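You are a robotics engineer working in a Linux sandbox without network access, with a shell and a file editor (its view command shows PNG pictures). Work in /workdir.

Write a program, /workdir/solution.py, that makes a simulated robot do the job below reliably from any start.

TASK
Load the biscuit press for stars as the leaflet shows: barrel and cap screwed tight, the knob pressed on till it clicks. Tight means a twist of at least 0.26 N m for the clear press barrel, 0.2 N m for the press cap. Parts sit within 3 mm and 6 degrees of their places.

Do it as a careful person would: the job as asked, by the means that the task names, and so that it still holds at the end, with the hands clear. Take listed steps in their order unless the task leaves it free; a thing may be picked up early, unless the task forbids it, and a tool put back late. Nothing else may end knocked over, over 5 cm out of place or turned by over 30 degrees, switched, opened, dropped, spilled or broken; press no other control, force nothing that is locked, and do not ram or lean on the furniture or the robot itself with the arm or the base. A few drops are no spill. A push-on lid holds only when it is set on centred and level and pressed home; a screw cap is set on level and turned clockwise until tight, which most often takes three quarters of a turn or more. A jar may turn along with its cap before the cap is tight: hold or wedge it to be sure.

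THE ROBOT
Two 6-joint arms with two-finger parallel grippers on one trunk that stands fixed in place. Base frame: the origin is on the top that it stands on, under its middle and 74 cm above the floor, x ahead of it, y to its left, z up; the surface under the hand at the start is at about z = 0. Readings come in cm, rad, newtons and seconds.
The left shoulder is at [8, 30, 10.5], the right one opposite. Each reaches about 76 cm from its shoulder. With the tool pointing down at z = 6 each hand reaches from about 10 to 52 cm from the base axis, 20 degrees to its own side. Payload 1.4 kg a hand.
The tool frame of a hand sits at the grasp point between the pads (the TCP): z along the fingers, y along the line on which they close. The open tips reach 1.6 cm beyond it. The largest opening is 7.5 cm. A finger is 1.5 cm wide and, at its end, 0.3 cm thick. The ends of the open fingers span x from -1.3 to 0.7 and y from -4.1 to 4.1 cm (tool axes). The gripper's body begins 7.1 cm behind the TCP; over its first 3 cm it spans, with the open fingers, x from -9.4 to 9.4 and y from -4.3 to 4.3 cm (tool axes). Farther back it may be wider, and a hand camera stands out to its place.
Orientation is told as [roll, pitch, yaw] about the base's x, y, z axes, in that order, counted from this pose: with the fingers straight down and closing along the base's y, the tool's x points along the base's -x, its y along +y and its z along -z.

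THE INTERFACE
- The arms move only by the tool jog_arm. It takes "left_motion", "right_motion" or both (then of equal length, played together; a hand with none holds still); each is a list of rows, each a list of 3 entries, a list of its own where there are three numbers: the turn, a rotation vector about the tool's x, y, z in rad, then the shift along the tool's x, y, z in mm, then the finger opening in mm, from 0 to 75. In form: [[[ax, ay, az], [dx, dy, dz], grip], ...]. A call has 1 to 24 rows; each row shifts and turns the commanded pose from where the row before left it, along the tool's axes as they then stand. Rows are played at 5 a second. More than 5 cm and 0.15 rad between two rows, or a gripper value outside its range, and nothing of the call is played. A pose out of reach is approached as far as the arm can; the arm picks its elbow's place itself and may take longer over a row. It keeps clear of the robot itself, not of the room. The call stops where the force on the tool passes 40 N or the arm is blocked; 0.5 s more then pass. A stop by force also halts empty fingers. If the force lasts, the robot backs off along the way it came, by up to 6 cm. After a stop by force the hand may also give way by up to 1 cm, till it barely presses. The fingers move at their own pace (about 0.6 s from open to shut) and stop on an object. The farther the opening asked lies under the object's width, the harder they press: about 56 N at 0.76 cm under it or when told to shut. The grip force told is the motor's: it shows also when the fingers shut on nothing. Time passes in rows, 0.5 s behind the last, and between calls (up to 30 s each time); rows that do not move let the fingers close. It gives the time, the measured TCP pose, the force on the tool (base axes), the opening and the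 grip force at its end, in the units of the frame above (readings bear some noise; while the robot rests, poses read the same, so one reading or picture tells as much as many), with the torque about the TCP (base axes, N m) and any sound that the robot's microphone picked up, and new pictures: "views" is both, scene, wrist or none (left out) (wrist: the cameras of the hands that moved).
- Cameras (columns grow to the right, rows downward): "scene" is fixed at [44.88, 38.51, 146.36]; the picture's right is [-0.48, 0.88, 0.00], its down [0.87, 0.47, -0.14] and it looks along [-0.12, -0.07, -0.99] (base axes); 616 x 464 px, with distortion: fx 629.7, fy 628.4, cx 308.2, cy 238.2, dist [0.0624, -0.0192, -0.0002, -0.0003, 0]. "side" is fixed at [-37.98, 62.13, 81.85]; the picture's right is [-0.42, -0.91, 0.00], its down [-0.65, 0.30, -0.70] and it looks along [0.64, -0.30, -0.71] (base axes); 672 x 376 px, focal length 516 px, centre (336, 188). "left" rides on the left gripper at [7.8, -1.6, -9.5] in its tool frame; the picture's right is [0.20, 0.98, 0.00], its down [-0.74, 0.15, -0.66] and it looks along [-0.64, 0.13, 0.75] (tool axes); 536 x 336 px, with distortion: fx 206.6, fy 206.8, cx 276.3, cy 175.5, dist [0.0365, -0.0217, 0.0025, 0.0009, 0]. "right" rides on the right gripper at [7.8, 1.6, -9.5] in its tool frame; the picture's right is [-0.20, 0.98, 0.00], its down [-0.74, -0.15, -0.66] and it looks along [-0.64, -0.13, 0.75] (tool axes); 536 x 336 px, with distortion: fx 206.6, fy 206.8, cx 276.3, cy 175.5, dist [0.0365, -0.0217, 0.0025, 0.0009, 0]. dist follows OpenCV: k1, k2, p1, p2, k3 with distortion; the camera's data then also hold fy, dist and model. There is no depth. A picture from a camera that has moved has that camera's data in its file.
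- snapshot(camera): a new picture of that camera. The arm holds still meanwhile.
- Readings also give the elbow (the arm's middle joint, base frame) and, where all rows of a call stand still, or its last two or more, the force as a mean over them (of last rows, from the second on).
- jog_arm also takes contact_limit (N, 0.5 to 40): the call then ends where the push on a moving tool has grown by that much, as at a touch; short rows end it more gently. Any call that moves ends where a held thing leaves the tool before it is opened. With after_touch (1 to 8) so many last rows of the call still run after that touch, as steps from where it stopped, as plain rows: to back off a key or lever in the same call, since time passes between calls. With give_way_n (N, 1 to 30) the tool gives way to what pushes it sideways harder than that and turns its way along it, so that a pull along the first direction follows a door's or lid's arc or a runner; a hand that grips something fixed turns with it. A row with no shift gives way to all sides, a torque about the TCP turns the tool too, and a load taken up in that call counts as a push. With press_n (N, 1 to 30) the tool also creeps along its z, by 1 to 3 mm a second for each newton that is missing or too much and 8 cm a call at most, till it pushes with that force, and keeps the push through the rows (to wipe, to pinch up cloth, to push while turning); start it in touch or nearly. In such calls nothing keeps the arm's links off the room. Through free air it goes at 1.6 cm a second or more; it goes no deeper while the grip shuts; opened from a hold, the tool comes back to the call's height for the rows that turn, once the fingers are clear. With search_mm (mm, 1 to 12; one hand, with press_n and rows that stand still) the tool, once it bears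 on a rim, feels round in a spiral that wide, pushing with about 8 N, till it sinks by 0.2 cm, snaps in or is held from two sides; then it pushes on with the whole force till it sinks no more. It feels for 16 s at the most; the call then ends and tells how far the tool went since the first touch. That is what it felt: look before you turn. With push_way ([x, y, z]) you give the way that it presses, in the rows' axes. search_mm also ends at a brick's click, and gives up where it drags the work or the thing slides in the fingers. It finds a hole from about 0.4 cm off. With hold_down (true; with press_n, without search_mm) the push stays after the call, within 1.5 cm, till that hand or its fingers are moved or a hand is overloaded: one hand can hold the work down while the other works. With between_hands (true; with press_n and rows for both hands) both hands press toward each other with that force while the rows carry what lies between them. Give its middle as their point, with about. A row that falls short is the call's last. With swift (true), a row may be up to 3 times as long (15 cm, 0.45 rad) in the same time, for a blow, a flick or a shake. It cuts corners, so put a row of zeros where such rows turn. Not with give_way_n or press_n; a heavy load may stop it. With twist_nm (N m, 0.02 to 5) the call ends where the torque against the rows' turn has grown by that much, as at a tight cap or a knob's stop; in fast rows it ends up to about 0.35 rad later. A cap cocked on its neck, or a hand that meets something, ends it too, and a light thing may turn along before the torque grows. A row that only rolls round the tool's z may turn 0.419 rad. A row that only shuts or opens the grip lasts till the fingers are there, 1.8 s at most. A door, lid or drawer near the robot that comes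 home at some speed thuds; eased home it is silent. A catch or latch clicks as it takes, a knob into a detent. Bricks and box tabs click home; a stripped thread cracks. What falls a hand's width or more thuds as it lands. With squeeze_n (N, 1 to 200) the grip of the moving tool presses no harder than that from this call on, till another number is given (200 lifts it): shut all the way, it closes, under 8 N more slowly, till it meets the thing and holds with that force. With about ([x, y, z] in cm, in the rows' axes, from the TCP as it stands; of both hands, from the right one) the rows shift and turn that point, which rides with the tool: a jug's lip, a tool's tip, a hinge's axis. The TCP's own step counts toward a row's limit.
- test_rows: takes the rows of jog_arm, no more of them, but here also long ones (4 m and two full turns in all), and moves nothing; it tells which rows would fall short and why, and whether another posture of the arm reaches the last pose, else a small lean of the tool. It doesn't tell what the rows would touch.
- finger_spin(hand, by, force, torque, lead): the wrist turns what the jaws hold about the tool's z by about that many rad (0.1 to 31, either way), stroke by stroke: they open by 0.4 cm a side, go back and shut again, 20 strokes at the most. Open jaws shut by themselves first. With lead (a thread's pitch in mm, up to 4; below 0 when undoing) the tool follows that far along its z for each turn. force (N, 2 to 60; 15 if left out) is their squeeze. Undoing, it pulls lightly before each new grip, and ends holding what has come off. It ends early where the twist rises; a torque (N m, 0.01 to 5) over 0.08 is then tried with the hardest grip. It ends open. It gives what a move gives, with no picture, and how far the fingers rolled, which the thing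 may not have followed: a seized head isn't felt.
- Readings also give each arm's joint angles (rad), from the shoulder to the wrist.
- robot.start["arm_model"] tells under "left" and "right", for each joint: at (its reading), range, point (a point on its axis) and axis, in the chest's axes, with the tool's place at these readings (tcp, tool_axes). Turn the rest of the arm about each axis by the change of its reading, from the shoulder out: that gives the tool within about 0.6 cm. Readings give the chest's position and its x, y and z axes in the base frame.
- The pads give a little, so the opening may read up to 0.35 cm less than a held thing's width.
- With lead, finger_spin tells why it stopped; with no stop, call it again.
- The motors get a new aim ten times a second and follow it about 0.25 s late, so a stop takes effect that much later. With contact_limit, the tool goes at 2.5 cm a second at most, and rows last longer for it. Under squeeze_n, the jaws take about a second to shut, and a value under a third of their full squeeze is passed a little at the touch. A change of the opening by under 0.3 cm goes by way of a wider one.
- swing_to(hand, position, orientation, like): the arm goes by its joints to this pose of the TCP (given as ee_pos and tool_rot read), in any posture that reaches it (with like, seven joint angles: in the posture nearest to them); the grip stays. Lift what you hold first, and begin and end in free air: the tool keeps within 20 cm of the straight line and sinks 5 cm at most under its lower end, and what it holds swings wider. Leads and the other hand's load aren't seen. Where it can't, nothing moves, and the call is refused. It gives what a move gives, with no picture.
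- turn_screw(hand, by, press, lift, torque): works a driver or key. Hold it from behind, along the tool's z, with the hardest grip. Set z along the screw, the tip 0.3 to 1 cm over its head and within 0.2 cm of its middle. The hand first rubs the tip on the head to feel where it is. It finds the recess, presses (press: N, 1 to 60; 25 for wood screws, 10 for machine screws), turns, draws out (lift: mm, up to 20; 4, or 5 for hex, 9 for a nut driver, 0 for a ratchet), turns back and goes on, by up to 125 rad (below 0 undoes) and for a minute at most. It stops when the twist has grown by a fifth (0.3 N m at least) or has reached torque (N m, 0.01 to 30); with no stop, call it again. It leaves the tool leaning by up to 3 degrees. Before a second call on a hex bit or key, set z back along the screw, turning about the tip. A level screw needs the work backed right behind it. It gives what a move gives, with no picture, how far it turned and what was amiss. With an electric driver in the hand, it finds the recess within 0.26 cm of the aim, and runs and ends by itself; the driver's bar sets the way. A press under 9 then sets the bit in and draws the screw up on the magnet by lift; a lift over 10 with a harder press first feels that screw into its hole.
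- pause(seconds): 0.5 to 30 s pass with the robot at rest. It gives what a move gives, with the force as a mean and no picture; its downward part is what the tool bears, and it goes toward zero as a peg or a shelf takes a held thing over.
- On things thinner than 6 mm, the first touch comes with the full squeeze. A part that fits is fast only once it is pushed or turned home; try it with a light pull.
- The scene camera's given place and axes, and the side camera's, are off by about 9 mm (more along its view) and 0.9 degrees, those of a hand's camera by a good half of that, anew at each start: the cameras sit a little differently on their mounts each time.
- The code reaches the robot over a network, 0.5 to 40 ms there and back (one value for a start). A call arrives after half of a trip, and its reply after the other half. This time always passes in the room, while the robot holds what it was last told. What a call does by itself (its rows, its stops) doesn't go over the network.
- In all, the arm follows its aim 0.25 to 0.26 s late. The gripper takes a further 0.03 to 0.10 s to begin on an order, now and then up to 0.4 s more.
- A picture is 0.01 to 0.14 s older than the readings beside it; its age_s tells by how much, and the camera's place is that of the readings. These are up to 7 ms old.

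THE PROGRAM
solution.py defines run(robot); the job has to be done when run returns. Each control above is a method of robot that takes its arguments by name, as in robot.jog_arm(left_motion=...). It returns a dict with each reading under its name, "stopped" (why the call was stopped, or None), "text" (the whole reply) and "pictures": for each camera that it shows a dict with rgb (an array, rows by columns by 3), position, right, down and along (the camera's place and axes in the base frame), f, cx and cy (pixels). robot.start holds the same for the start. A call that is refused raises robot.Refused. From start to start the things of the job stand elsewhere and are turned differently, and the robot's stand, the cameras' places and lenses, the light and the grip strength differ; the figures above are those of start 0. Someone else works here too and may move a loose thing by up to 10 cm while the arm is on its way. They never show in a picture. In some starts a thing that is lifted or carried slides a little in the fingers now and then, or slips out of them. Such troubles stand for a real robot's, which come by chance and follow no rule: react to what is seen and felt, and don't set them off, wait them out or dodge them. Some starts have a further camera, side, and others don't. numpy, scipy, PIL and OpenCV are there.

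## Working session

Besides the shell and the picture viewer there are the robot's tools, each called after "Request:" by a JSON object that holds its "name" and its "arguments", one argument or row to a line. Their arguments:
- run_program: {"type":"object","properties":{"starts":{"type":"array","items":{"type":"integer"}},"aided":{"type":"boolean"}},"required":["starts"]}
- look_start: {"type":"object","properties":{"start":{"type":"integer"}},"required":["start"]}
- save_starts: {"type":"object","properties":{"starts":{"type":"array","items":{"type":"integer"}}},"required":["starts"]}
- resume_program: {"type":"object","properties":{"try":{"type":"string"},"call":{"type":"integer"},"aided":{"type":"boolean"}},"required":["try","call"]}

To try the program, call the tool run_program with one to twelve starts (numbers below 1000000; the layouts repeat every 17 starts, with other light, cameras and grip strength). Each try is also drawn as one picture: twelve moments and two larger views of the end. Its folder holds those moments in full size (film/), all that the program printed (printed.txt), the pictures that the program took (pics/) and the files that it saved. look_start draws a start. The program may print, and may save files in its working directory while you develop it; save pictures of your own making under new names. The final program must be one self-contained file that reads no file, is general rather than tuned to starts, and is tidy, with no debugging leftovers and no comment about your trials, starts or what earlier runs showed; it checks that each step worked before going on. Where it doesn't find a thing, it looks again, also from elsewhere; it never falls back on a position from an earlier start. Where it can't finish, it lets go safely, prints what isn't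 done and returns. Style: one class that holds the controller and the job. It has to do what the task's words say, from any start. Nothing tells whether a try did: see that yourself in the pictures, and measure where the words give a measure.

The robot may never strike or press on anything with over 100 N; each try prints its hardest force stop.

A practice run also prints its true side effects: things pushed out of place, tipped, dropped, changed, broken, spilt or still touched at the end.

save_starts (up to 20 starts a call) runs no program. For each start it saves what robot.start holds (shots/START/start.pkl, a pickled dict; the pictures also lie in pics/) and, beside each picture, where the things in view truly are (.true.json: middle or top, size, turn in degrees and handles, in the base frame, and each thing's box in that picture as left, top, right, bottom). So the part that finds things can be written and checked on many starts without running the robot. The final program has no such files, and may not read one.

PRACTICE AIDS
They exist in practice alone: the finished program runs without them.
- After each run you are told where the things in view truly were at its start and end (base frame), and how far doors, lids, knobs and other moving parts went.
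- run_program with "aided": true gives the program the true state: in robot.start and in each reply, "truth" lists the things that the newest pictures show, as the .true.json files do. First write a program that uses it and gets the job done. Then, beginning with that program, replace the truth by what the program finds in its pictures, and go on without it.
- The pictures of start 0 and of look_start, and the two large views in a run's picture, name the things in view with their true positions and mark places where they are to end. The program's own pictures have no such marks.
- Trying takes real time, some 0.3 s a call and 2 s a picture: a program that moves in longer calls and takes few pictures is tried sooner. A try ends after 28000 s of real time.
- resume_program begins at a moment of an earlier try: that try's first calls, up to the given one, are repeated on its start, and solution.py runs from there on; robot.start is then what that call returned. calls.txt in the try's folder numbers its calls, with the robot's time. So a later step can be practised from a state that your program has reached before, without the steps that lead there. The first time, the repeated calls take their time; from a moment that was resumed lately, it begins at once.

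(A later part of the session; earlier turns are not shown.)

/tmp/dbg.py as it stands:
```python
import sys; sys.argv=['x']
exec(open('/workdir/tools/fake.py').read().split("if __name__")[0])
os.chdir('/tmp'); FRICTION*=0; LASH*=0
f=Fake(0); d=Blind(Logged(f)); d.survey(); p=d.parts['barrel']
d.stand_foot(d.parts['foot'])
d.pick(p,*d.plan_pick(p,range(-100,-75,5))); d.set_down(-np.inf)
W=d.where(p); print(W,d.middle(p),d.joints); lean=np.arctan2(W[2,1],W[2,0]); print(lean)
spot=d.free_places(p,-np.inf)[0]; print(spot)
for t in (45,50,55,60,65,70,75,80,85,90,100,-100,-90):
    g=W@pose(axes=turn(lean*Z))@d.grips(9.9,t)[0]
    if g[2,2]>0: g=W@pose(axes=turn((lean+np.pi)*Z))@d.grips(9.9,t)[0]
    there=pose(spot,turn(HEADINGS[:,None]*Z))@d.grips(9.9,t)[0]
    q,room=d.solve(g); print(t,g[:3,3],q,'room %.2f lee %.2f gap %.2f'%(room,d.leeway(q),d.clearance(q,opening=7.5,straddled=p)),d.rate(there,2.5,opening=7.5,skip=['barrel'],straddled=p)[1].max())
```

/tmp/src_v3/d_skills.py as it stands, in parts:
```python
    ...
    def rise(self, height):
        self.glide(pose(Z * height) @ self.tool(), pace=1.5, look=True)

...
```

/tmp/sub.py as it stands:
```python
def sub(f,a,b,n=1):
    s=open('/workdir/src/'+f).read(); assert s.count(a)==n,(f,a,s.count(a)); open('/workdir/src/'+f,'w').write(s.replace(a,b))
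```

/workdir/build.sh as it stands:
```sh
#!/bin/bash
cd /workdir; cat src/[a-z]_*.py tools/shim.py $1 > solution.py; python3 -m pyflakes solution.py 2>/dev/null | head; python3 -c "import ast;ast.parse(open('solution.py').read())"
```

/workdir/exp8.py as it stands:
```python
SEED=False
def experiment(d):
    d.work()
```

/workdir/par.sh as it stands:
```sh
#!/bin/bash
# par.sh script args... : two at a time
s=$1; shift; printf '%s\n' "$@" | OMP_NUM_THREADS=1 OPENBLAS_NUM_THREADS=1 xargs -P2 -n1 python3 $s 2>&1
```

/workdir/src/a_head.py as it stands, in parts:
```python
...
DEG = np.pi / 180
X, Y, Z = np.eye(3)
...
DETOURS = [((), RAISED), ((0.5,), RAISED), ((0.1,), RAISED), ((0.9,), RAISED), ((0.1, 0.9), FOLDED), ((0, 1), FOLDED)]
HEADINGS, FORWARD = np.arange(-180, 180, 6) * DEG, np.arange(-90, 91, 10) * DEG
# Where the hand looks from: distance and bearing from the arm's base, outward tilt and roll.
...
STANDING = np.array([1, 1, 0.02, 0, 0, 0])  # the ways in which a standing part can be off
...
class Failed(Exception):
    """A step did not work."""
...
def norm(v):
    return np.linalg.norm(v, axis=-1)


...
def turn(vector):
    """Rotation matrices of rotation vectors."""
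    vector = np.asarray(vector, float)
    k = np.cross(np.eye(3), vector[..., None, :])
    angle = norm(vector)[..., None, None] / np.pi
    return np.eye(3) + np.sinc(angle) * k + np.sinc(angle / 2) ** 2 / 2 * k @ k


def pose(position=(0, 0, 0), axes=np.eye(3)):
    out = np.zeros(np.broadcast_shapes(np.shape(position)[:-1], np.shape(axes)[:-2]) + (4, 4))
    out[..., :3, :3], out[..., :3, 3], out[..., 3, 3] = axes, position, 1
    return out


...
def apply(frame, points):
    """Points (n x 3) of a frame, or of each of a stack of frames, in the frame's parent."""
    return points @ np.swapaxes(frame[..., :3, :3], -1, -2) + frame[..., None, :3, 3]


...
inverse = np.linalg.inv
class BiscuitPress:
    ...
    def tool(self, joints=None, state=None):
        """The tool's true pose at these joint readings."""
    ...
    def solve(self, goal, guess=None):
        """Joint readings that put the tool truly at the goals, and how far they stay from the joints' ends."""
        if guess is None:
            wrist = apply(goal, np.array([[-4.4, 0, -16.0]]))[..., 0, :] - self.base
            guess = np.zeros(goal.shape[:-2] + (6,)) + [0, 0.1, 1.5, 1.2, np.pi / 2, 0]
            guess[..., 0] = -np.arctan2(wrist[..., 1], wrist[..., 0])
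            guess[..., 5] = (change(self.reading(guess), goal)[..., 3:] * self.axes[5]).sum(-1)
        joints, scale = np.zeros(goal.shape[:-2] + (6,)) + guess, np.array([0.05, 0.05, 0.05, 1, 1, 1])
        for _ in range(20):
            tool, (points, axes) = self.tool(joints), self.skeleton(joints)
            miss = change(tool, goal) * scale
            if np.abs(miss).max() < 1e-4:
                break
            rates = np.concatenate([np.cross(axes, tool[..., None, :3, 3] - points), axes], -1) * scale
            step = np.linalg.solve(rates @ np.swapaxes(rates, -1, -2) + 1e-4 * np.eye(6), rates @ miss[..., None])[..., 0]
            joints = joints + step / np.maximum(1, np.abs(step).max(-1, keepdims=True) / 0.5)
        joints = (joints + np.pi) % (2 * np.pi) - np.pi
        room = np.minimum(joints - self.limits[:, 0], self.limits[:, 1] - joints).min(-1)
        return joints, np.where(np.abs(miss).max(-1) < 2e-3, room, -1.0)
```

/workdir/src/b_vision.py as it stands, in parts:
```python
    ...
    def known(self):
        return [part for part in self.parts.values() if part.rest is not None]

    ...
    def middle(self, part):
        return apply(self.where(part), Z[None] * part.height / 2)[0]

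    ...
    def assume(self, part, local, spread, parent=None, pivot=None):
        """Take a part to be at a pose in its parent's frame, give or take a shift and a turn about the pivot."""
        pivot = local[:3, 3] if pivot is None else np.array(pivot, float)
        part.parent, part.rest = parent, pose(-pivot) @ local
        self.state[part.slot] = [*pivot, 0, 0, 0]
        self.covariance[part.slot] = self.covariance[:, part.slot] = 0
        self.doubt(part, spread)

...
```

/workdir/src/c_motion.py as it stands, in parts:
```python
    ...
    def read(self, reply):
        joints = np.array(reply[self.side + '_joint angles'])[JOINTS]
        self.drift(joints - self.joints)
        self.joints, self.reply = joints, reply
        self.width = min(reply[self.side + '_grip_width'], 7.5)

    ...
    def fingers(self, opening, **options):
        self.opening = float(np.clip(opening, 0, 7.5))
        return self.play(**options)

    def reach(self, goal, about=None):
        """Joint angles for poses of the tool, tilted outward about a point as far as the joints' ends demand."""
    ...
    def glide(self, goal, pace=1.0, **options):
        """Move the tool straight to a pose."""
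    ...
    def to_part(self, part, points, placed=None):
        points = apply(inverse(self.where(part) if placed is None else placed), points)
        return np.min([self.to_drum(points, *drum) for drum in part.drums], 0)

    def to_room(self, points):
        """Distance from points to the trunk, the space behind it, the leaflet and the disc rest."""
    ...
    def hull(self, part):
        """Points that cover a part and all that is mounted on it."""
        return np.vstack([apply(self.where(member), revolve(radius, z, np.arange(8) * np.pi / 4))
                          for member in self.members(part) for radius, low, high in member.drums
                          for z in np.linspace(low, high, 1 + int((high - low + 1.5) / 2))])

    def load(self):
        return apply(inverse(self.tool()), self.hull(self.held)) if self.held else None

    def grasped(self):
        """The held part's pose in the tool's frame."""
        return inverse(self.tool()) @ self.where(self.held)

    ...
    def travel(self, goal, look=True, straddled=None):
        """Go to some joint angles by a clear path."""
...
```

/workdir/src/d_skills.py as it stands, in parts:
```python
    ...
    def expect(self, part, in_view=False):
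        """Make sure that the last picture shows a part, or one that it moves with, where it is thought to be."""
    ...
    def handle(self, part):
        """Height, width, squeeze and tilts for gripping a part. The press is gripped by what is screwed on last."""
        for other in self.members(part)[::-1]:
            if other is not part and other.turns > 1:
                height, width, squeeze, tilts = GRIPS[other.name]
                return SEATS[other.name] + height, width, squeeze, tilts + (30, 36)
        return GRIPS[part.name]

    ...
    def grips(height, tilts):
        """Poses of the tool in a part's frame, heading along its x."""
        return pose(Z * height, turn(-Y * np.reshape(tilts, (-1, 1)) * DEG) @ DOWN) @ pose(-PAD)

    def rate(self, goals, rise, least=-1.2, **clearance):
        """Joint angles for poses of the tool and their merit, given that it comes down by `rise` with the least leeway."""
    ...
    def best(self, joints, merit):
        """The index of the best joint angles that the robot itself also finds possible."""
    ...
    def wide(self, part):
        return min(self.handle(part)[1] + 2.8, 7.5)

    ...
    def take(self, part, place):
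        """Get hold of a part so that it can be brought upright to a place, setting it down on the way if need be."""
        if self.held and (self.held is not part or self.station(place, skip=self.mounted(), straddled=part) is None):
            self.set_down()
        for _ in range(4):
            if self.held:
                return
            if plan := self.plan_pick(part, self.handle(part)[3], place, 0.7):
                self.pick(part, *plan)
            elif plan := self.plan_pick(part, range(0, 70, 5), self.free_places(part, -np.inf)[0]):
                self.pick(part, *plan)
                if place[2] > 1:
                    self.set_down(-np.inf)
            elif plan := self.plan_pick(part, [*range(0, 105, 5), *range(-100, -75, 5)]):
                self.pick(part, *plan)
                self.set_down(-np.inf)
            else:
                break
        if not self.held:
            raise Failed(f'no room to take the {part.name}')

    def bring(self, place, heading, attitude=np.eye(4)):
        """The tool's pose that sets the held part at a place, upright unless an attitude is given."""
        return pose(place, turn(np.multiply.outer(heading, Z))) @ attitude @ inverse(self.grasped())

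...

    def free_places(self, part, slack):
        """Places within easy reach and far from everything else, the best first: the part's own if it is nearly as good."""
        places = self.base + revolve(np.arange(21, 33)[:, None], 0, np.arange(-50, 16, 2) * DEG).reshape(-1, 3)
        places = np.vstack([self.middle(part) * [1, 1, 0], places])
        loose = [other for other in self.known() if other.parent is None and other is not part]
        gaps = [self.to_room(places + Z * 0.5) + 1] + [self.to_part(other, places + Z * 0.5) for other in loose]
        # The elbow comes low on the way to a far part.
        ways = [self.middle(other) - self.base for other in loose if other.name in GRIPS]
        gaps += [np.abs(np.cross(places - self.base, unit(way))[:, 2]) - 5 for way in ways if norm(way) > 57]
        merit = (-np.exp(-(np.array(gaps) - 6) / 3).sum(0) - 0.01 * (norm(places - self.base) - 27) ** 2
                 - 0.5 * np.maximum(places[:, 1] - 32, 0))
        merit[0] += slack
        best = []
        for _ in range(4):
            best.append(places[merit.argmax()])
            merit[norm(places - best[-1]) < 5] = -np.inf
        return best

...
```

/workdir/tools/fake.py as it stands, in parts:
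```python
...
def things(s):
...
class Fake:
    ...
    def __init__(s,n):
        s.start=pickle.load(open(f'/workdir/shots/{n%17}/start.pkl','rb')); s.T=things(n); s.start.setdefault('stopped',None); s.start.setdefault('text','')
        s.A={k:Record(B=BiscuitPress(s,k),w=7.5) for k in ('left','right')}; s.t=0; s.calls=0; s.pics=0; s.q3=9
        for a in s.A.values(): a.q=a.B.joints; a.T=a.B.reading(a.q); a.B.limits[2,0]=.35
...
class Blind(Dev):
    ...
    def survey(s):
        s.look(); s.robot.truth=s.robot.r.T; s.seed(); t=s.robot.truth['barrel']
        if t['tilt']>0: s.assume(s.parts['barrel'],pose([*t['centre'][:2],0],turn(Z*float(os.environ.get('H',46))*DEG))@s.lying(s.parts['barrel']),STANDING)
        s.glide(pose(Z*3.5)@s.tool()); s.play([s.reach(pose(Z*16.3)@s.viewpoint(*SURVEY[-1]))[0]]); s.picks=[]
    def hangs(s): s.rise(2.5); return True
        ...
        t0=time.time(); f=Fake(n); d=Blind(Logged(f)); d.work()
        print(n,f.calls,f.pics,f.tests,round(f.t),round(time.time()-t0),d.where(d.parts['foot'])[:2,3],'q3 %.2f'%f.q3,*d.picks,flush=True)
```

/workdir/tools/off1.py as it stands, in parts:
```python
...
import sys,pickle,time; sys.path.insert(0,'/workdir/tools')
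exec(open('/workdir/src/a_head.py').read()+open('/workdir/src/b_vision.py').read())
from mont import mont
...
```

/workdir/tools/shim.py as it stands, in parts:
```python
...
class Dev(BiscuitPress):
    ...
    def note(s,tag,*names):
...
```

```bash
cd /workdir; python3 - <<'E'
exec(open('/tmp/sub.py').read())
s=open('src/d_skills.py').read()
a=s.index('    def bring(self'); b=s.index('    def free_places(self')
s=s[:a]+'''    def bring(self, place, heading):
        """The tool's pose that sets the held part upright at a place."""
        return pose(place, turn(np.multiply.outer(heading, Z))) @ inverse(self.grasped())

    def station(self, place, **clearance):
        """The best heading for setting the held part at a place."""
        index = self.best(*self.rate(self.bring(place, HEADINGS), 1.5, opening=min(self.width + 1.6, 7.5), **clearance))
        return index and HEADINGS[index[0]]

    def release(self, local, spread, parent=None):
        part, self.held = self.held, None
        self.assume(part, local, spread, parent, apply(local, Z[None] * part.height / 2)[0])
        self.fingers(self.width + 1.6)

    def set_down(self, slack=0.3):
        """Put the held part on a free place: upright, or else lying so that the next grip can stand it up."""
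        part = self.held
        places = self.free_places(part, slack)
        for place in places[:4]:
            if (heading := self.station(place, straddled=part)) is not None:
                return self.put(pose(place, turn(heading * Z)))
        lying = pose(places[:, None, None], turn(HEADINGS[::2, None, None] * Z)) @ self.lying(part)
        again = self.rate(lying @ self.grips(self.handle(part)[0], (55, 65)), 1.5, opening=self.wide(part), straddled=part)[1]
        lying = lying @ pose(axes=turn([0 * Z, np.pi * Z]))
        joints, merit = self.rate(lying @ inverse(self.grasped()), 1.5, opening=self.wide(part), load=self.load(), straddled=part)
        index = self.best(joints, merit + np.maximum(again.max(-1, keepdims=True), -9))
        if not index:
            raise Failed(f'no room to set the {part.name} down')
        self.put(lying[index])

    def put(self, placed):
        """Leave the held part in a pose on the table."""
        def goal(rise):
            return pose(rise * Z) @ placed @ inverse(self.grasped())

        part = self.held
        self.travel(self.reach(goal(2))[0])
        self.glide(goal(0.6), look=True)
        self.glide(goal(-0.25), pace=0.4)
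        self.note('put')
        off = self.middle(part) - apply(placed, Z[None] * part.height / 2)[0]
        self.release(pose(off * [1, 1, 0]) @ placed, 0.4 * STANDING)
        self.rise(self.hull(part)[:, 2].max() + 2 - self.tool()[2, 3])
        self.expect(part)

'''+s[b:]
open('src/d_skills.py','w').write(s)
sub('d_skills.py','''        for _ in range(4):
            best.append(places[merit.argmax()])
            merit[norm(places - best[-1]) < 5] = -np.inf
        return best
''','''        for _ in range(20):
            best.append(places[merit.argmax()])
            merit[norm(places - best[-1]) < 3.5] = -np.inf
        return np.array(best)
''')
sub('a_head.py','HEADINGS, FORWARD = np.arange(-180, 180, 6) * DEG, np.arange(-90, 91, 10) * DEG','HEADINGS = np.arange(-180, 180, 6) * DEG')
E
python3 /tmp/dbg.py; time ./par.sh tools/fake.py 0 
```

```text
[[ 0.    0.99 -0.1  38.55]
 [-0.01  0.1   0.99 23.42]
 [ 1.    0.    0.01  2.45]
 [ 0.    0.    0.    1.  ]] [37.98 28.89  2.52] [ 0.12  0.24  1.81  1.13  1.75 -1.34]
1.2246467991473532e-16
[35.71 25.83  0.  ]
45 [37.49 33.54  3.15] [-0.55  0.59  1.79  1.15  0.89  0.99] room 0.38 lee 15.60 gap 0.44 4.1927821842343524
50 [37.5  33.49  3.17] [-0.52  0.53  1.82  1.11  0.95  1.05] room 0.43 lee 16.14 gap 0.82 4.185066315166599
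55 [37.5  33.44  3.19] [-0.5   0.48  1.84  1.07  1.02  1.11] room 0.46 lee 16.37 gap 1.14 4.177285863475694
60 [37.51 33.39  3.2 ] [-0.47  0.43  1.86  1.04  1.1   1.16] room 0.49 lee 16.57 gap 1.48 4.169607464830088
65 [37.51 33.33  3.21] [-0.43  0.38  1.88  1.02  1.17  1.21] room 0.52 lee 16.74 gap 1.83 3.991945617725673
70 [37.52 33.28  3.21] [-0.4   0.35  1.9   1.    1.25  1.26] room 0.54 lee 16.88 gap 2.11 3.3984079731392187
75 [37.52 33.22  3.21] [-0.36  0.31  1.91  0.99  1.33  1.31] room 0.55 lee 17.00 gap 2.28 2.393988572243811
80 [37.53 33.17  3.2 ] [-0.32  0.28  1.92  0.98  1.41  1.35] room 0.56 lee 17.11 gap 2.31 -inf
85 [37.54 33.11  3.19] [-0.27  0.26  1.93  0.97  1.5   1.4 ] room 0.57 lee 17.20 gap 2.31 -inf
90 [37.54 33.06  3.18] [-0.23  0.24  1.93  0.97  1.58  1.45] room 0.57 lee 17.28 gap 2.27 -inf
100 [37.55 32.96  3.13] [-0.13  0.23  1.93  0.98  1.76  1.54] room 0.52 lee 17.30 gap 2.22 -inf
-100 [37.51 33.35  3.21] [ 0.12  0.29  1.91  0.98  1.75 -1.34] room 0.56 lee 17.08 gap 2.25 -inf
-90 [37.5  33.46  3.18] [ 0.04  0.25  1.93  0.97  1.58 -1.43] room 0.57 lee 17.26 gap 2.28 -inf
The press is loaded for stars.
0 318 130 24 471 15 [31.36 17.88] q3 0.91 fo10 st0 ri0 ba-100 ba65 ba16 do26 pl22 ca24 sl24 kn30
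real	0m15.604s
user	0m15.396s
sys	0m0.134s
```

```bash
cd /workdir; python3 - <<'E'
s=open('tools/fake.py').read()
s=s.replace("        s.glide(pose(Z*3.5)@s.tool());","""        if os.environ.get('LIE'):
            rng=np.random.default_rng(s.robot.r.n); p=s.parts[rng.choice(['barrel','dough','plunger','sleeve','knob'])]; c=s.middle(p)*[1,1,0]; s.lie=p.name
            for k in range(200):
                s.assume(p,pose(c+k*0.03*rng.normal(size=3)*[1,1,0],turn(Z*rng.uniform(0,7)))@s.lying(p),STANDING); h=s.hull(p)
                if s.to_room(h).min()>.3 and all(s.to_part(o,h).min()>.3 for o in s.known() if o is not p): break
        s.glide(pose(Z*3.5)@s.tool());""").replace("s.T=things(n);","s.n=n; s.T=things(n);").replace("*d.picks,flush","*d.picks,getattr(d,'lie',''),flush")
open('tools/fake.py','w').write(s)
E
./build.sh exp8.py; (time ./par.sh tools/fake.py $(seq 1 16) $(seq 100 119)) 2>&1 | grep -v "is loaded"
```

```text
2 305 123 22 448 13 [31.36 17.88] q3 0.59 fo10 st0 ri0 ba16 do55 do22 pl22 ca24 sl24 kn26 
1 317 130 24 463 14 [31.36 17.88] q3 0.52 fo10 st0 ri0 ba16 do55 do22 pl22 ca21 sl24 kn0 kn26 
4 298 116 20 440 12 [31.36 17.88] q3 0.71 fo10 st0 ri0 ba16 do22 pl22 ca24 sl24 kn26 
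3 308 123 22 456 13 [31.36 17.88] q3 0.53 st0 ri0 ba16 do30 pl22 ca0(1.1) ca24 sl0 sl24 kn26 
5 300 116 20 447 11 [31.36 17.88] q3 0.86 fo10 st0 ri0 ba16 do22 pl22 ca24(1.2) sl24 kn26 
6 307 123 22 452 13 [31.94 31.81] q3 0.54 fo10 st0 ri0 ba16 do34 pl22 ca24 sl0 sl24 kn26 
7 294 116 20 436 11 [23.99  8.55] q3 0.53 fo30 st0 ri0 ba16 do38 pl22 ca24 sl24 kn26 
8 295 116 20 446 12 [31.36 17.88] q3 0.74 fo10 st0 ri0 ba16 do26 pl22 ca27 sl24 kn26 
9 285 109 18 427 10 [31.36 17.88] q3 0.72 st0 ri0 ba16 do22 pl22 ca27 sl24 kn30 
10 289 111 18 429 10 [31.36 17.88] q3 0.58 st0 ri0 ba16 do26 pl22 ca24 sl24 kn26 
11 297 116 20 440 12 [31.36 17.88] q3 0.55 fo10 st0 ri0 ba16 do34 pl22 ca24(1.3) sl30 kn26 
12 295 116 20 432 11 [24.7  11.94] q3 0.82 fo10 st0 ri0 ba16 do26 pl22(1.3) ca27 sl24 kn26 
13 298 116 20 452 12 [22.72 10.08] q3 0.75 fo10 st0 ri0 ba16 do22 pl22 ca24(1.3) sl24 kn26 
14 317 130 24 466 14 [31.36 17.88] q3 0.60 fo10 st0 ri0 ba16 do45 do22 pl22 ca24 sl24 kn0 kn26 
15 297 116 20 440 12 [32.93 31.88] q3 0.53 fo10 st0 ri0 ba16 do38 pl22 ca21(1.1) sl24 kn26 
16 295 116 20 444 11 [32.93 31.88] q3 0.56 fo10 st16 ri8 ba16 do38 pl22 ca27 sl24 kn26 
100 286 109 18 420 11 [31.94 31.81] q3 0.75 st0 ri0 ba16 do22 pl22 ca24 sl24 kn26 
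101 296 116 20 442 13 [32.93 31.88] q3 0.53 fo10 st0 ri0 ba16 do38 pl22 ca24 sl24 kn30 
102 297 116 20 438 11 [30.94 31.75] q3 0.81 fo10 st0 ri0 ba16 do22 pl22 ca24 sl27 kn26 
103 282 109 18 428 10 [31.36 17.88] q3 0.59 st0 ri0 ba16 do34 pl22 ca27 sl24 kn26 
104 295 116 20 444 12 [31.36 17.88] q3 0.59 fo10 st0 ri0 ba16 do38 pl22 ca27 sl30 kn26 
105 295 116 20 437 10 [31.36 17.88] q3 0.75 fo10 st0 ri0 ba16 do26 pl22 ca27 sl24 kn26 
106 291 109 18 436 11 [31.36 17.88] q3 0.54 st0 ri0 ba16 do34 pl22 ca24 sl24 kn26 
107 289 109 18 420 10 [30.03 23.11] q3 0.59 st0 ri0 ba16 do30 pl22 ca24 sl24 kn26 
108 297 116 20 438 10 [31.36 17.88] q3 0.83 fo10 st0 ri0 ba16 do22 pl22 ca24 sl24(1.3) kn26 
109 298 116 20 446 11 [31.36 17.88] q3 0.55 fo10 st0 ri0 ba16 do38 pl22 ca24 sl24 kn26 
110 300 116 20 448 12 [31.36 17.88] q3 0.53 fo10 st0 ri0 ba16 do38 pl22 ca21 sl27 kn26 
111 305 123 22 446 13 [34.56 24.96] q3 0.54 fo10 st0 ri0 ba16 do45 do22 pl22(1.3) ca24 sl24 kn26 
112 306 123 22 445 12 [31.36 17.88] q3 0.56 fo10 st0 ri0 ba16 do45 do22 pl22 ca24 sl24 kn26 
113 299 116 20 461 11 [31.36 17.88] q3 0.71 fo10 st0 ri0 ba16 do22 pl22 ca27 sl24 kn30 
114 306 123 22 450 13 [31.36 17.88] q3 0.55 fo10 st0 ri0 ba16 do45 do22 pl22 ca24 sl24 kn26 
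115 297 116 20 438 12 [31.36 17.88] q3 0.54 fo10 st0 ri0 ba16 do38 pl22 ca24 sl24 kn26 
116 294 116 20 444 11 [31.36 17.88] q3 0.57 fo10 st16 ri8 ba16 do38 pl22 ca27 sl24 kn26 
117 295 116 20 436 11 [31.94 31.81] q3 0.75 fo10 st0 ri0 ba16 do22 pl22 ca27 sl24 kn26 
118 294 116 20 438 11 [24.    8.55] q3 0.76 fo10 st0 ri0 ba16 do26 pl22 ca27 sl24 kn26 
119 306 123 22 450 13 [32.93 31.89] q3 0.65 fo10 st0 ri0 ba16 do50 do22 pl22 ca24 sl24 kn26 

real	3m39.233s
user	7m8.271s
sys	0m2.524s
```

Request:
{"name": "run_program", "arguments": {
  "starts": [0,1,3,7],
  "aided": true
}}

```text
start 0: the program ran to its end; ended at 859 s after 268 calls; force stops 0; side effects: none; picture: runs/032_start0/film.png
truly, at the start (base frame, cm): press foot middle [26.4, 36.1, 1.6], turned 14.0 degrees; star disc middle [47.5, 19.7, 2.0], turned 177.0 degrees; sealing ring middle [48.4, 34.5, 2.0], turned 177.0 degrees; roll of chilled dough middle [34.8, 15.5, 4.5], turned -32.0 degrees; plunger middle [27.8, 16.4, 5.0], turned 177.0 degrees; brass stop sleeve middle [10.4, 14.2, 1.1], turned -22.0 degrees; clear press barrel middle [-5.9, 12.7, 2.5], turned 130.0 degrees; press cap middle [37.8, 39.5, 1.4], turned 106.0 degrees; palm knob middle [20.7, 12.6, 1.7], turned 85.0 degrees; clover disc middle [47.9, 27.1, 2.0], turned 177.0 degrees; disc rest middle [47.7, 23.4, 0.9], turned 87.0 degrees; ribbon disc middle [47.1, 12.3, 2.0], turned 177.0 degrees; dough dish middle [58.0, 15.5, 0.5], turned -180.0 degrees; leaflet middle [27.4, -7.1, 13.3], turned 177.0 degrees
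truly, at the end (base frame, cm): press foot middle [27.6, 31.9, 1.6], turned 2.0 degrees; star disc middle [27.6, 31.9, 1.8], turned -132.0 degrees; sealing ring middle [27.7, 31.9, 2.2], turned 138.0 degrees; roll of chilled dough middle [34.8, 15.5, 4.5], turned -32.0 degrees; plunger middle [27.8, 16.4, 5.0], turned 177.0 degrees; brass stop sleeve middle [10.4, 14.2, 1.1], turned -22.0 degrees; clear press barrel middle [-5.9, 12.7, 2.5], turned 130.0 degrees; press cap middle [37.8, 39.5, 1.4], turned 106.0 degrees; palm knob middle [20.7, 12.6, 1.7], turned 85.0 degrees; copper kettle middle [-28.0, 6.5, 4.5], turned -165.0 degrees
Stopped because no room to take the barrel. Not done: barrel, dough, plunger, cap, sleeve, knob.

start 1: the program ran to its end; ended at 720 s after 508 calls; force stops 0; side effects: none; picture: runs/032_start1/film.png
truly, at the start (base frame, cm): press foot middle [36.0, 27.3, 1.6], turned -130.0 degrees; star disc middle [50.0, 19.6, 2.0], turned 178.0 degrees; sealing ring middle [50.5, 34.3, 2.0], turned 178.0 degrees; roll of chilled dough middle [66.8, 1.9, 4.5], turned -164.0 degrees; plunger middle [24.8, 30.7, 5.0], turned -170.0 degrees; brass stop sleeve middle [33.3, 35.7, 1.1], turned -46.0 degrees; clear press barrel middle [21.7, 22.5, 5.5], turned -151.0 degrees; press cap middle [33.5, 8.9, 1.4], turned 53.0 degrees; palm knob middle [12.4, 18.6, 1.7], turned -52.0 degrees; clover disc middle [50.3, 26.9, 2.0], turned 178.0 degrees; disc rest middle [50.2, 23.3, 0.9], turned 88.0 degrees; leaflet middle [39.8, -13.1, 13.3], turned -168.0 degrees; ribbon disc middle [49.8, 12.2, 2.0], turned 178.0 degrees; dough dish middle [63.0, 15.5, 0.5], turned -180.0 degrees
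truly, at the end (base frame, cm): press foot middle [28.3, 19.5, 1.6], turned -160.0 degrees; star disc middle [28.3, 19.5, 1.8], turned -111.0 degrees; sealing ring middle [28.3, 19.5, 2.2], turned 149.0 degrees; roll of chilled dough middle [28.3, 19.6, 6.5], turned -110.0 degrees; plunger middle [28.2, 19.5, 15.9], turned -165.0 degrees; brass stop sleeve middle [28.2, 19.6, 16.1], turned -72.0 degrees; clear press barrel middle [28.3, 19.5, 7.9], turned -125.0 degrees; press cap middle [28.3, 19.5, 13.6], turned 84.0 degrees; palm knob middle [28.2, 19.5, 21.0], turned -45.0 degrees; ribbon disc middle [49.6, 12.2, 2.0], turned 179.0 degrees; clover disc middle [50.0, 27.0, 2.0], turned 178.0 degrees; disc rest middle [49.9, 23.3, 0.9], turned 89.0 degrees; leaflet middle [39.8, -13.1, 13.3], turned -168.0 degrees
The press is loaded for stars.

start 3: the program ran to its end; ended at 673 s after 473 calls; force stops 0; side effects: none; picture: runs/032_start3/film.png
truly, at the start (base frame, cm): press foot middle [30.0, 12.9, 1.6], turned -160.0 degrees; star disc middle [50.6, 18.0, 2.0], turned 175.0 degrees; sealing ring middle [51.9, 32.7, 2.0], turned 175.0 degrees; roll of chilled dough middle [60.0, 32.7, 4.5], turned 75.0 degrees; plunger middle [18.0, 36.5, 5.0], turned 176.0 degrees; brass stop sleeve middle [15.1, 22.8, 1.1], turned -166.0 degrees; clear press barrel middle [35.5, 30.4, 5.5], turned -6.0 degrees; press cap middle [7.6, 16.1, 1.4], turned 8.0 degrees; palm knob middle [21.6, 28.2, 1.7], turned -177.0 degrees; clover disc middle [51.2, 25.4, 2.0], turned 175.0 degrees; disc rest middle [50.9, 21.7, 0.9], turned 85.0 degrees; leaflet middle [44.6, -9.7, 13.3], turned -170.0 degrees; ribbon disc middle [49.9, 10.6, 2.0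], turned 175.0 degrees; dough dish middle [63.0, 15.5, 0.5], turned -180.0 degrees
truly, at the end (base frame, cm): press foot middle [28.4, 19.5, 1.6], turned 46.0 degrees; star disc middle [28.3, 19.5, 1.8], turned 73.0 degrees; sealing ring middle [28.3, 19.5, 2.2], turned -130.0 degrees; roll of chilled dough middle [28.3, 19.6, 6.5], turned -96.0 degrees; plunger middle [28.4, 19.5, 15.9], turned -40.0 degrees; brass stop sleeve middle [28.4, 19.5, 16.1], turned -166.0 degrees; clear press barrel middle [28.4, 19.5, 7.9], turned 147.0 degrees; press cap middle [28.4, 19.5, 13.6], turned -83.0 degrees; palm knob middle [28.4, 19.5, 21.0], turned -147.0 degrees; clover disc middle [51.2, 25.4, 2.0], turned 175.0 degrees; ribbon disc middle [49.9, 10.6, 2.0], turned 175.0 degrees; disc rest middle [50.9, 21.7, 0.9], turned 85.0 degrees; leaflet middle [44.6, -9.7, 13.3], turned -170.0 degrees
The press is loaded for stars.

start 7: the program ran to its end; ended at 1275 s after 871 calls; force stops 0; side effects: none; picture: runs/032_start7/film.png
truly, at the start (base frame, cm): press foot middle [60.4, 31.2, 1.6], turned -154.0 degrees; star disc middle [47.2, 17.9, 2.0], turned 179.0 degrees; sealing ring middle [47.6, 32.7, 2.0], turned 179.0 degrees; roll of chilled dough middle [58.9, 1.6, 4.5], turned -88.0 degrees; plunger middle [32.4, 20.4, 5.0], turned -56.0 degrees; brass stop sleeve middle [31.4, 26.6, 1.1], turned -21.0 degrees; clear press barrel middle [26.2, 3.1, 5.5], turned -21.0 degrees; press cap middle [23.4, 30.7, 1.4], turned 152.0 degrees; palm knob middle [24.2, 21.1, 1.7], turned -82.0 degrees; clover disc middle [47.4, 25.3, 2.0], turned 179.0 degrees; leaflet middle [39.0, -16.0, 13.3], turned 169.0 degrees; disc rest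 middle [47.3, 21.6, 0.9], turned 89.0 degrees; ribbon disc middle [47.0, 10.5, 2.0], turned 179.0 degrees; dough dish middle [58.0, 10.5, 0.5], turned -180.0 degrees
truly, at the end (base frame, cm): press foot middle [23.9, 9.1, 1.6], turned 39.0 degrees; star disc middle [23.9, 9.0, 1.8], turned 112.0 degrees; sealing ring middle [23.9, 9.0, 2.2], turned -25.0 degrees; roll of chilled dough middle [23.9, 9.1, 6.5], turned -138.0 degrees; plunger middle [24.0, 9.1, 15.9], turned -135.0 degrees; brass stop sleeve middle [27.7, 27.4, 1.0], turned 91.0 degrees; clear press barrel middle [23.9, 9.1, 7.9], turned -133.0 degrees; press cap middle [23.9, 9.1, 13.6], turned 86.0 degrees; palm knob middle [24.2, 21.1, 1.7], turned -82.0 degrees; clover disc middle [47.4, 25.3, 2.0], turned 179.0 degrees; disc rest middle [47.3, 21.6, 0.9], turned 89.0 degrees; ribbon disc middle [47.0, 10.5, 2.0], turned 179.0 degrees; dough dish middle [58.0, 10.5, 0.5], turned -180.0 degrees; leaflet middle [39.0, -16.0, 13.3], turned 169.0 degrees
Stopped because no room to take the sleeve. Not done: sleeve, knob.
```

```bash
cd /workdir; grep -v "^\[16\]" runs/032_start0/dev.txt | cut -c1-330 | awk '!/test_rows/ || n++<6' | tail -32; grep "find barrel" runs/032_start0/dev.txt; grep -c test_rows runs/032_start0/dev.txt
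```

```text
[182] find foot 0.65 [27.82 32.05  1.6 ] [27.6, 31.9, 1.6]
[182] find barrel 0.40 [33.34  6.59  2.52] [-5.9, 12.7, 2.5]
[186] JUMP ribbon disc 0.10 0.82 F=[-2 -0 0] w=7.5 | foot [27.6 31.9 1.6] t0 d[0.22 0.15 -0.00] t0.0
[186] find barrel 0.12 [29.2   8.8   2.52] [-5.9, 12.7, 2.5]
[190] find barrel 0.33 [-6.19 13.16  2.51] [-5.9, 12.7, 2.5]
[194] find barrel 0.34 [-6.11 13.05  2.52] [-5.9, 12.7, 2.5]
[194] FAILED no room to take the barrel F=[-0 0 -1] w=7.5 | foot [27.6 31.9 1.6] t0 d[0.22 0.14 -0.00] t0.0
[196] find foot 0.00  [27.6, 31.9, 1.6]
[201] find foot 0.66 [27.83 32.02  1.6 ] [27.6, 31.9, 1.6]
[201] find barrel 0.39 [33.44  6.45  2.52] [-5.9, 12.7, 2.5]
[205] find barrel 0.00  [-5.9, 12.7, 2.5]
[209] find barrel 0.34 [-6.13 13.06  2.52] [-5.9, 12.7, 2.5]
[213] find barrel 0.34 [-6.1  13.05  2.52] [-5.9, 12.7, 2.5]
[213] FAILED no room to take the barrel F=[0 -0 -1] w=7.5 | foot [27.6 31.9 1.6] t0 d[0.23 0.11 0.00] t0.0
[215] find foot 0.00  [27.6, 31.9, 1.6]
[220] find foot 0.65 [27.82 32.09  1.6 ] [27.6, 31.9, 1.6]
[220] find barrel 0.41 [33.24  6.72  2.52] [-5.9, 12.7, 2.5]
[224] find barrel 0.00  [-5.9, 12.7, 2.5]
[229] find barrel 0.33 [-6.12 13.02  2.52] [-5.9, 12.7, 2.5]
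[233] find barrel 0.34 [-6.11 13.01  2.52] [-5.9, 12.7, 2.5]
[233] FAILED no room to take the barrel F=[0 -0 -1] w=7.5 | foot [27.6 31.9 1.6] t0 d[0.22 0.18 -0.00] t0.0
[235] find foot 0.00  [27.6, 31.9, 1.6]
[240] find foot 0.66 [27.79 32.09  1.6 ] [27.6, 31.9, 1.6]
[240] find barrel 0.25 [27.6   9.46  2.52] [-5.9, 12.7, 2.5]
[245] find barrel 0.29 [-6.01 13.15  2.51] [-5.9, 12.7, 2.5]
[249] find barrel 0.33 [-6.08 13.01  2.52] [-5.9, 12.7, 2.5]
[253] find barrel 0.34 [-6.07 13.14  2.53] [-5.9, 12.7, 2.5]
[257] find barrel 0.33 [-6.12 13.03  2.52] [-5.9, 12.7, 2.5]
   test_rows: left hand would fall short: row 9, 10, 11, 12, 13, 14, 15, 16 (row 9: the arm would meet the robot's body; short by 1.1 cm and 0.052 rad; no clear posture reaches the last pose from here; it does with the tool turned by [-0.209, -0.14, 0.035] rad about the base axes)
[262] find barrel 0.39 [-6.11 12.94  2.53] [-5.9, 12.7, 2.5]
[266] find barrel 0.34 [-6.03 13.04  2.52] [-5.9, 12.7, 2.5]
[266] FAILED no room to take the barrel F=[0 -1 1] w=7.5 | foot [27.6 31.9 1.6] t0 d[0.19 0.19 -0.00] t0.0
[16] find barrel 0.35 [-6.27 13.13  2.52] [-5.9, 12.7, 2.5]
[16] find barrel 0.34 [-6.32 13.03  2.51] [-5.9, 12.7, 2.5]
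[20] find barrel 0.33 [-6.34 13.09  2.52] [-5.9, 12.7, 2.5]
[25] find barrel 0.27 [57.07 25.91  2.52] [-5.9, 12.7, 2.5]
[29] find barrel 0.00  [-5.9, 12.7, 2.5]
[33] find barrel 0.22 [48.91 43.87  2.52] [-5.9, 12.7, 2.5]
[37] find barrel 0.25 [23.03  9.19  2.52] [-5.9, 12.7, 2.5]
[41] find barrel 0.16 [18.4  10.4   2.52] [-5.9, 12.7, 2.5]
[45] find barrel 0.30 [47.36 40.21  2.51] [-5.9, 12.7, 2.5]
[49] find barrel 0.00  [-5.9, 12.7, 2.5]
[53] find barrel 0.24 [15.51 38.99  2.52] [-5.9, 12.7, 2.5]
[57] find barrel 0.25 [19.93  8.32  2.52] [-5.9, 12.7, 2.5]
[61] find barrel 0.22 [52.57 11.97  2.53] [-5.9, 12.7, 2.5]
[65] find barrel 0.28 [51.44 44.32  2.52] [-5.9, 12.7, 2.5]
[69] find barrel 0.29 [48.47 40.19  2.51] [-5.9, 12.7, 2.5]
[73] find barrel 0.30 [49.82 40.37  2.53] [-5.9, 12.7, 2.5]
[77] find barrel 0.15 [52.8  36.4   2.52] [-5.9, 12.7, 2.5]
[81] find barrel 0.24 [24.16 10.33  2.52] [-5.9, 12.7, 2.5]
[86] find barrel 0.34 [-6.24 13.05  2.52] [-5.9, 12.7, 2.5]
[90] find barrel 0.35 [-6.15 13.16  2.52] [-5.9, 12.7, 2.5]
[154] find barrel 0.25 [29.34 10.28  2.52] [-5.9, 12.7, 2.5]
[158] find barrel 0.10 [27.75 32.07  8.19] [-5.9, 12.7, 2.5]
[163] find barrel 0.33 [-6.22 13.15  2.52] [-5.9, 12.7, 2.5]
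[167] find barrel 0.33 [-6.26 13.27  2.51] [-5.9, 12.7, 2.5]
[171] find barrel 0.33 [-6.05 13.16  2.52] [-5.9, 12.7, 2.5]
[175] find barrel 0.34 [-6.17 13.1   2.52] [-5.9, 12.7, 2.5]
[182] find barrel 0.40 [33.34  6.59  2.52] [-5.9, 12.7, 2.5]
[186] find barrel 0.12 [29.2   8.8   2.52] [-5.9, 12.7, 2.5]
[190] find barrel 0.33 [-6.19 13.16  2.51] [-5.9, 12.7, 2.5]
[194] find barrel 0.34 [-6.11 13.05  2.52] [-5.9, 12.7, 2.5]
[201] find barrel 0.39 [33.44  6.45  2.52] [-5.9, 12.7, 2.5]
[205] find barrel 0.00  [-5.9, 12.7, 2.5]
[209] find barrel 0.34 [-6.13 13.06  2.52] [-5.9, 12.7, 2.5]
[213] find barrel 0.34 [-6.1  13.05  2.52] [-5.9, 12.7, 2.5]
[220] find barrel 0.41 [33.24  6.72  2.52] [-5.9, 12.7, 2.5]
[224] find barrel 0.00  [-5.9, 12.7, 2.5]
[229] find barrel 0.33 [-6.12 13.02  2.52] [-5.9, 12.7, 2.5]
[233] find barrel 0.34 [-6.11 13.01  2.52] [-5.9, 12.7, 2.5]
[240] find barrel 0.25 [27.6   9.46  2.52] [-5.9, 12.7, 2.5]
[245] find barrel 0.29 [-6.01 13.15  2.51] [-5.9, 12.7, 2.5]
[249] find barrel 0.33 [-6.08 13.01  2.52] [-5.9, 12.7, 2.5]
[253] find barrel 0.34 [-6.07 13.14  2.53] [-5.9, 12.7, 2.5]
[257] find barrel 0.33 [-6.12 13.03  2.52] [-5.9, 12.7, 2.5]
[262] find barrel 0.39 [-6.11 12.94  2.53] [-5.9, 12.7, 2.5]
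[266] find barrel 0.34 [-6.03 13.04  2.52] [-5.9, 12.7, 2.5]
2
```

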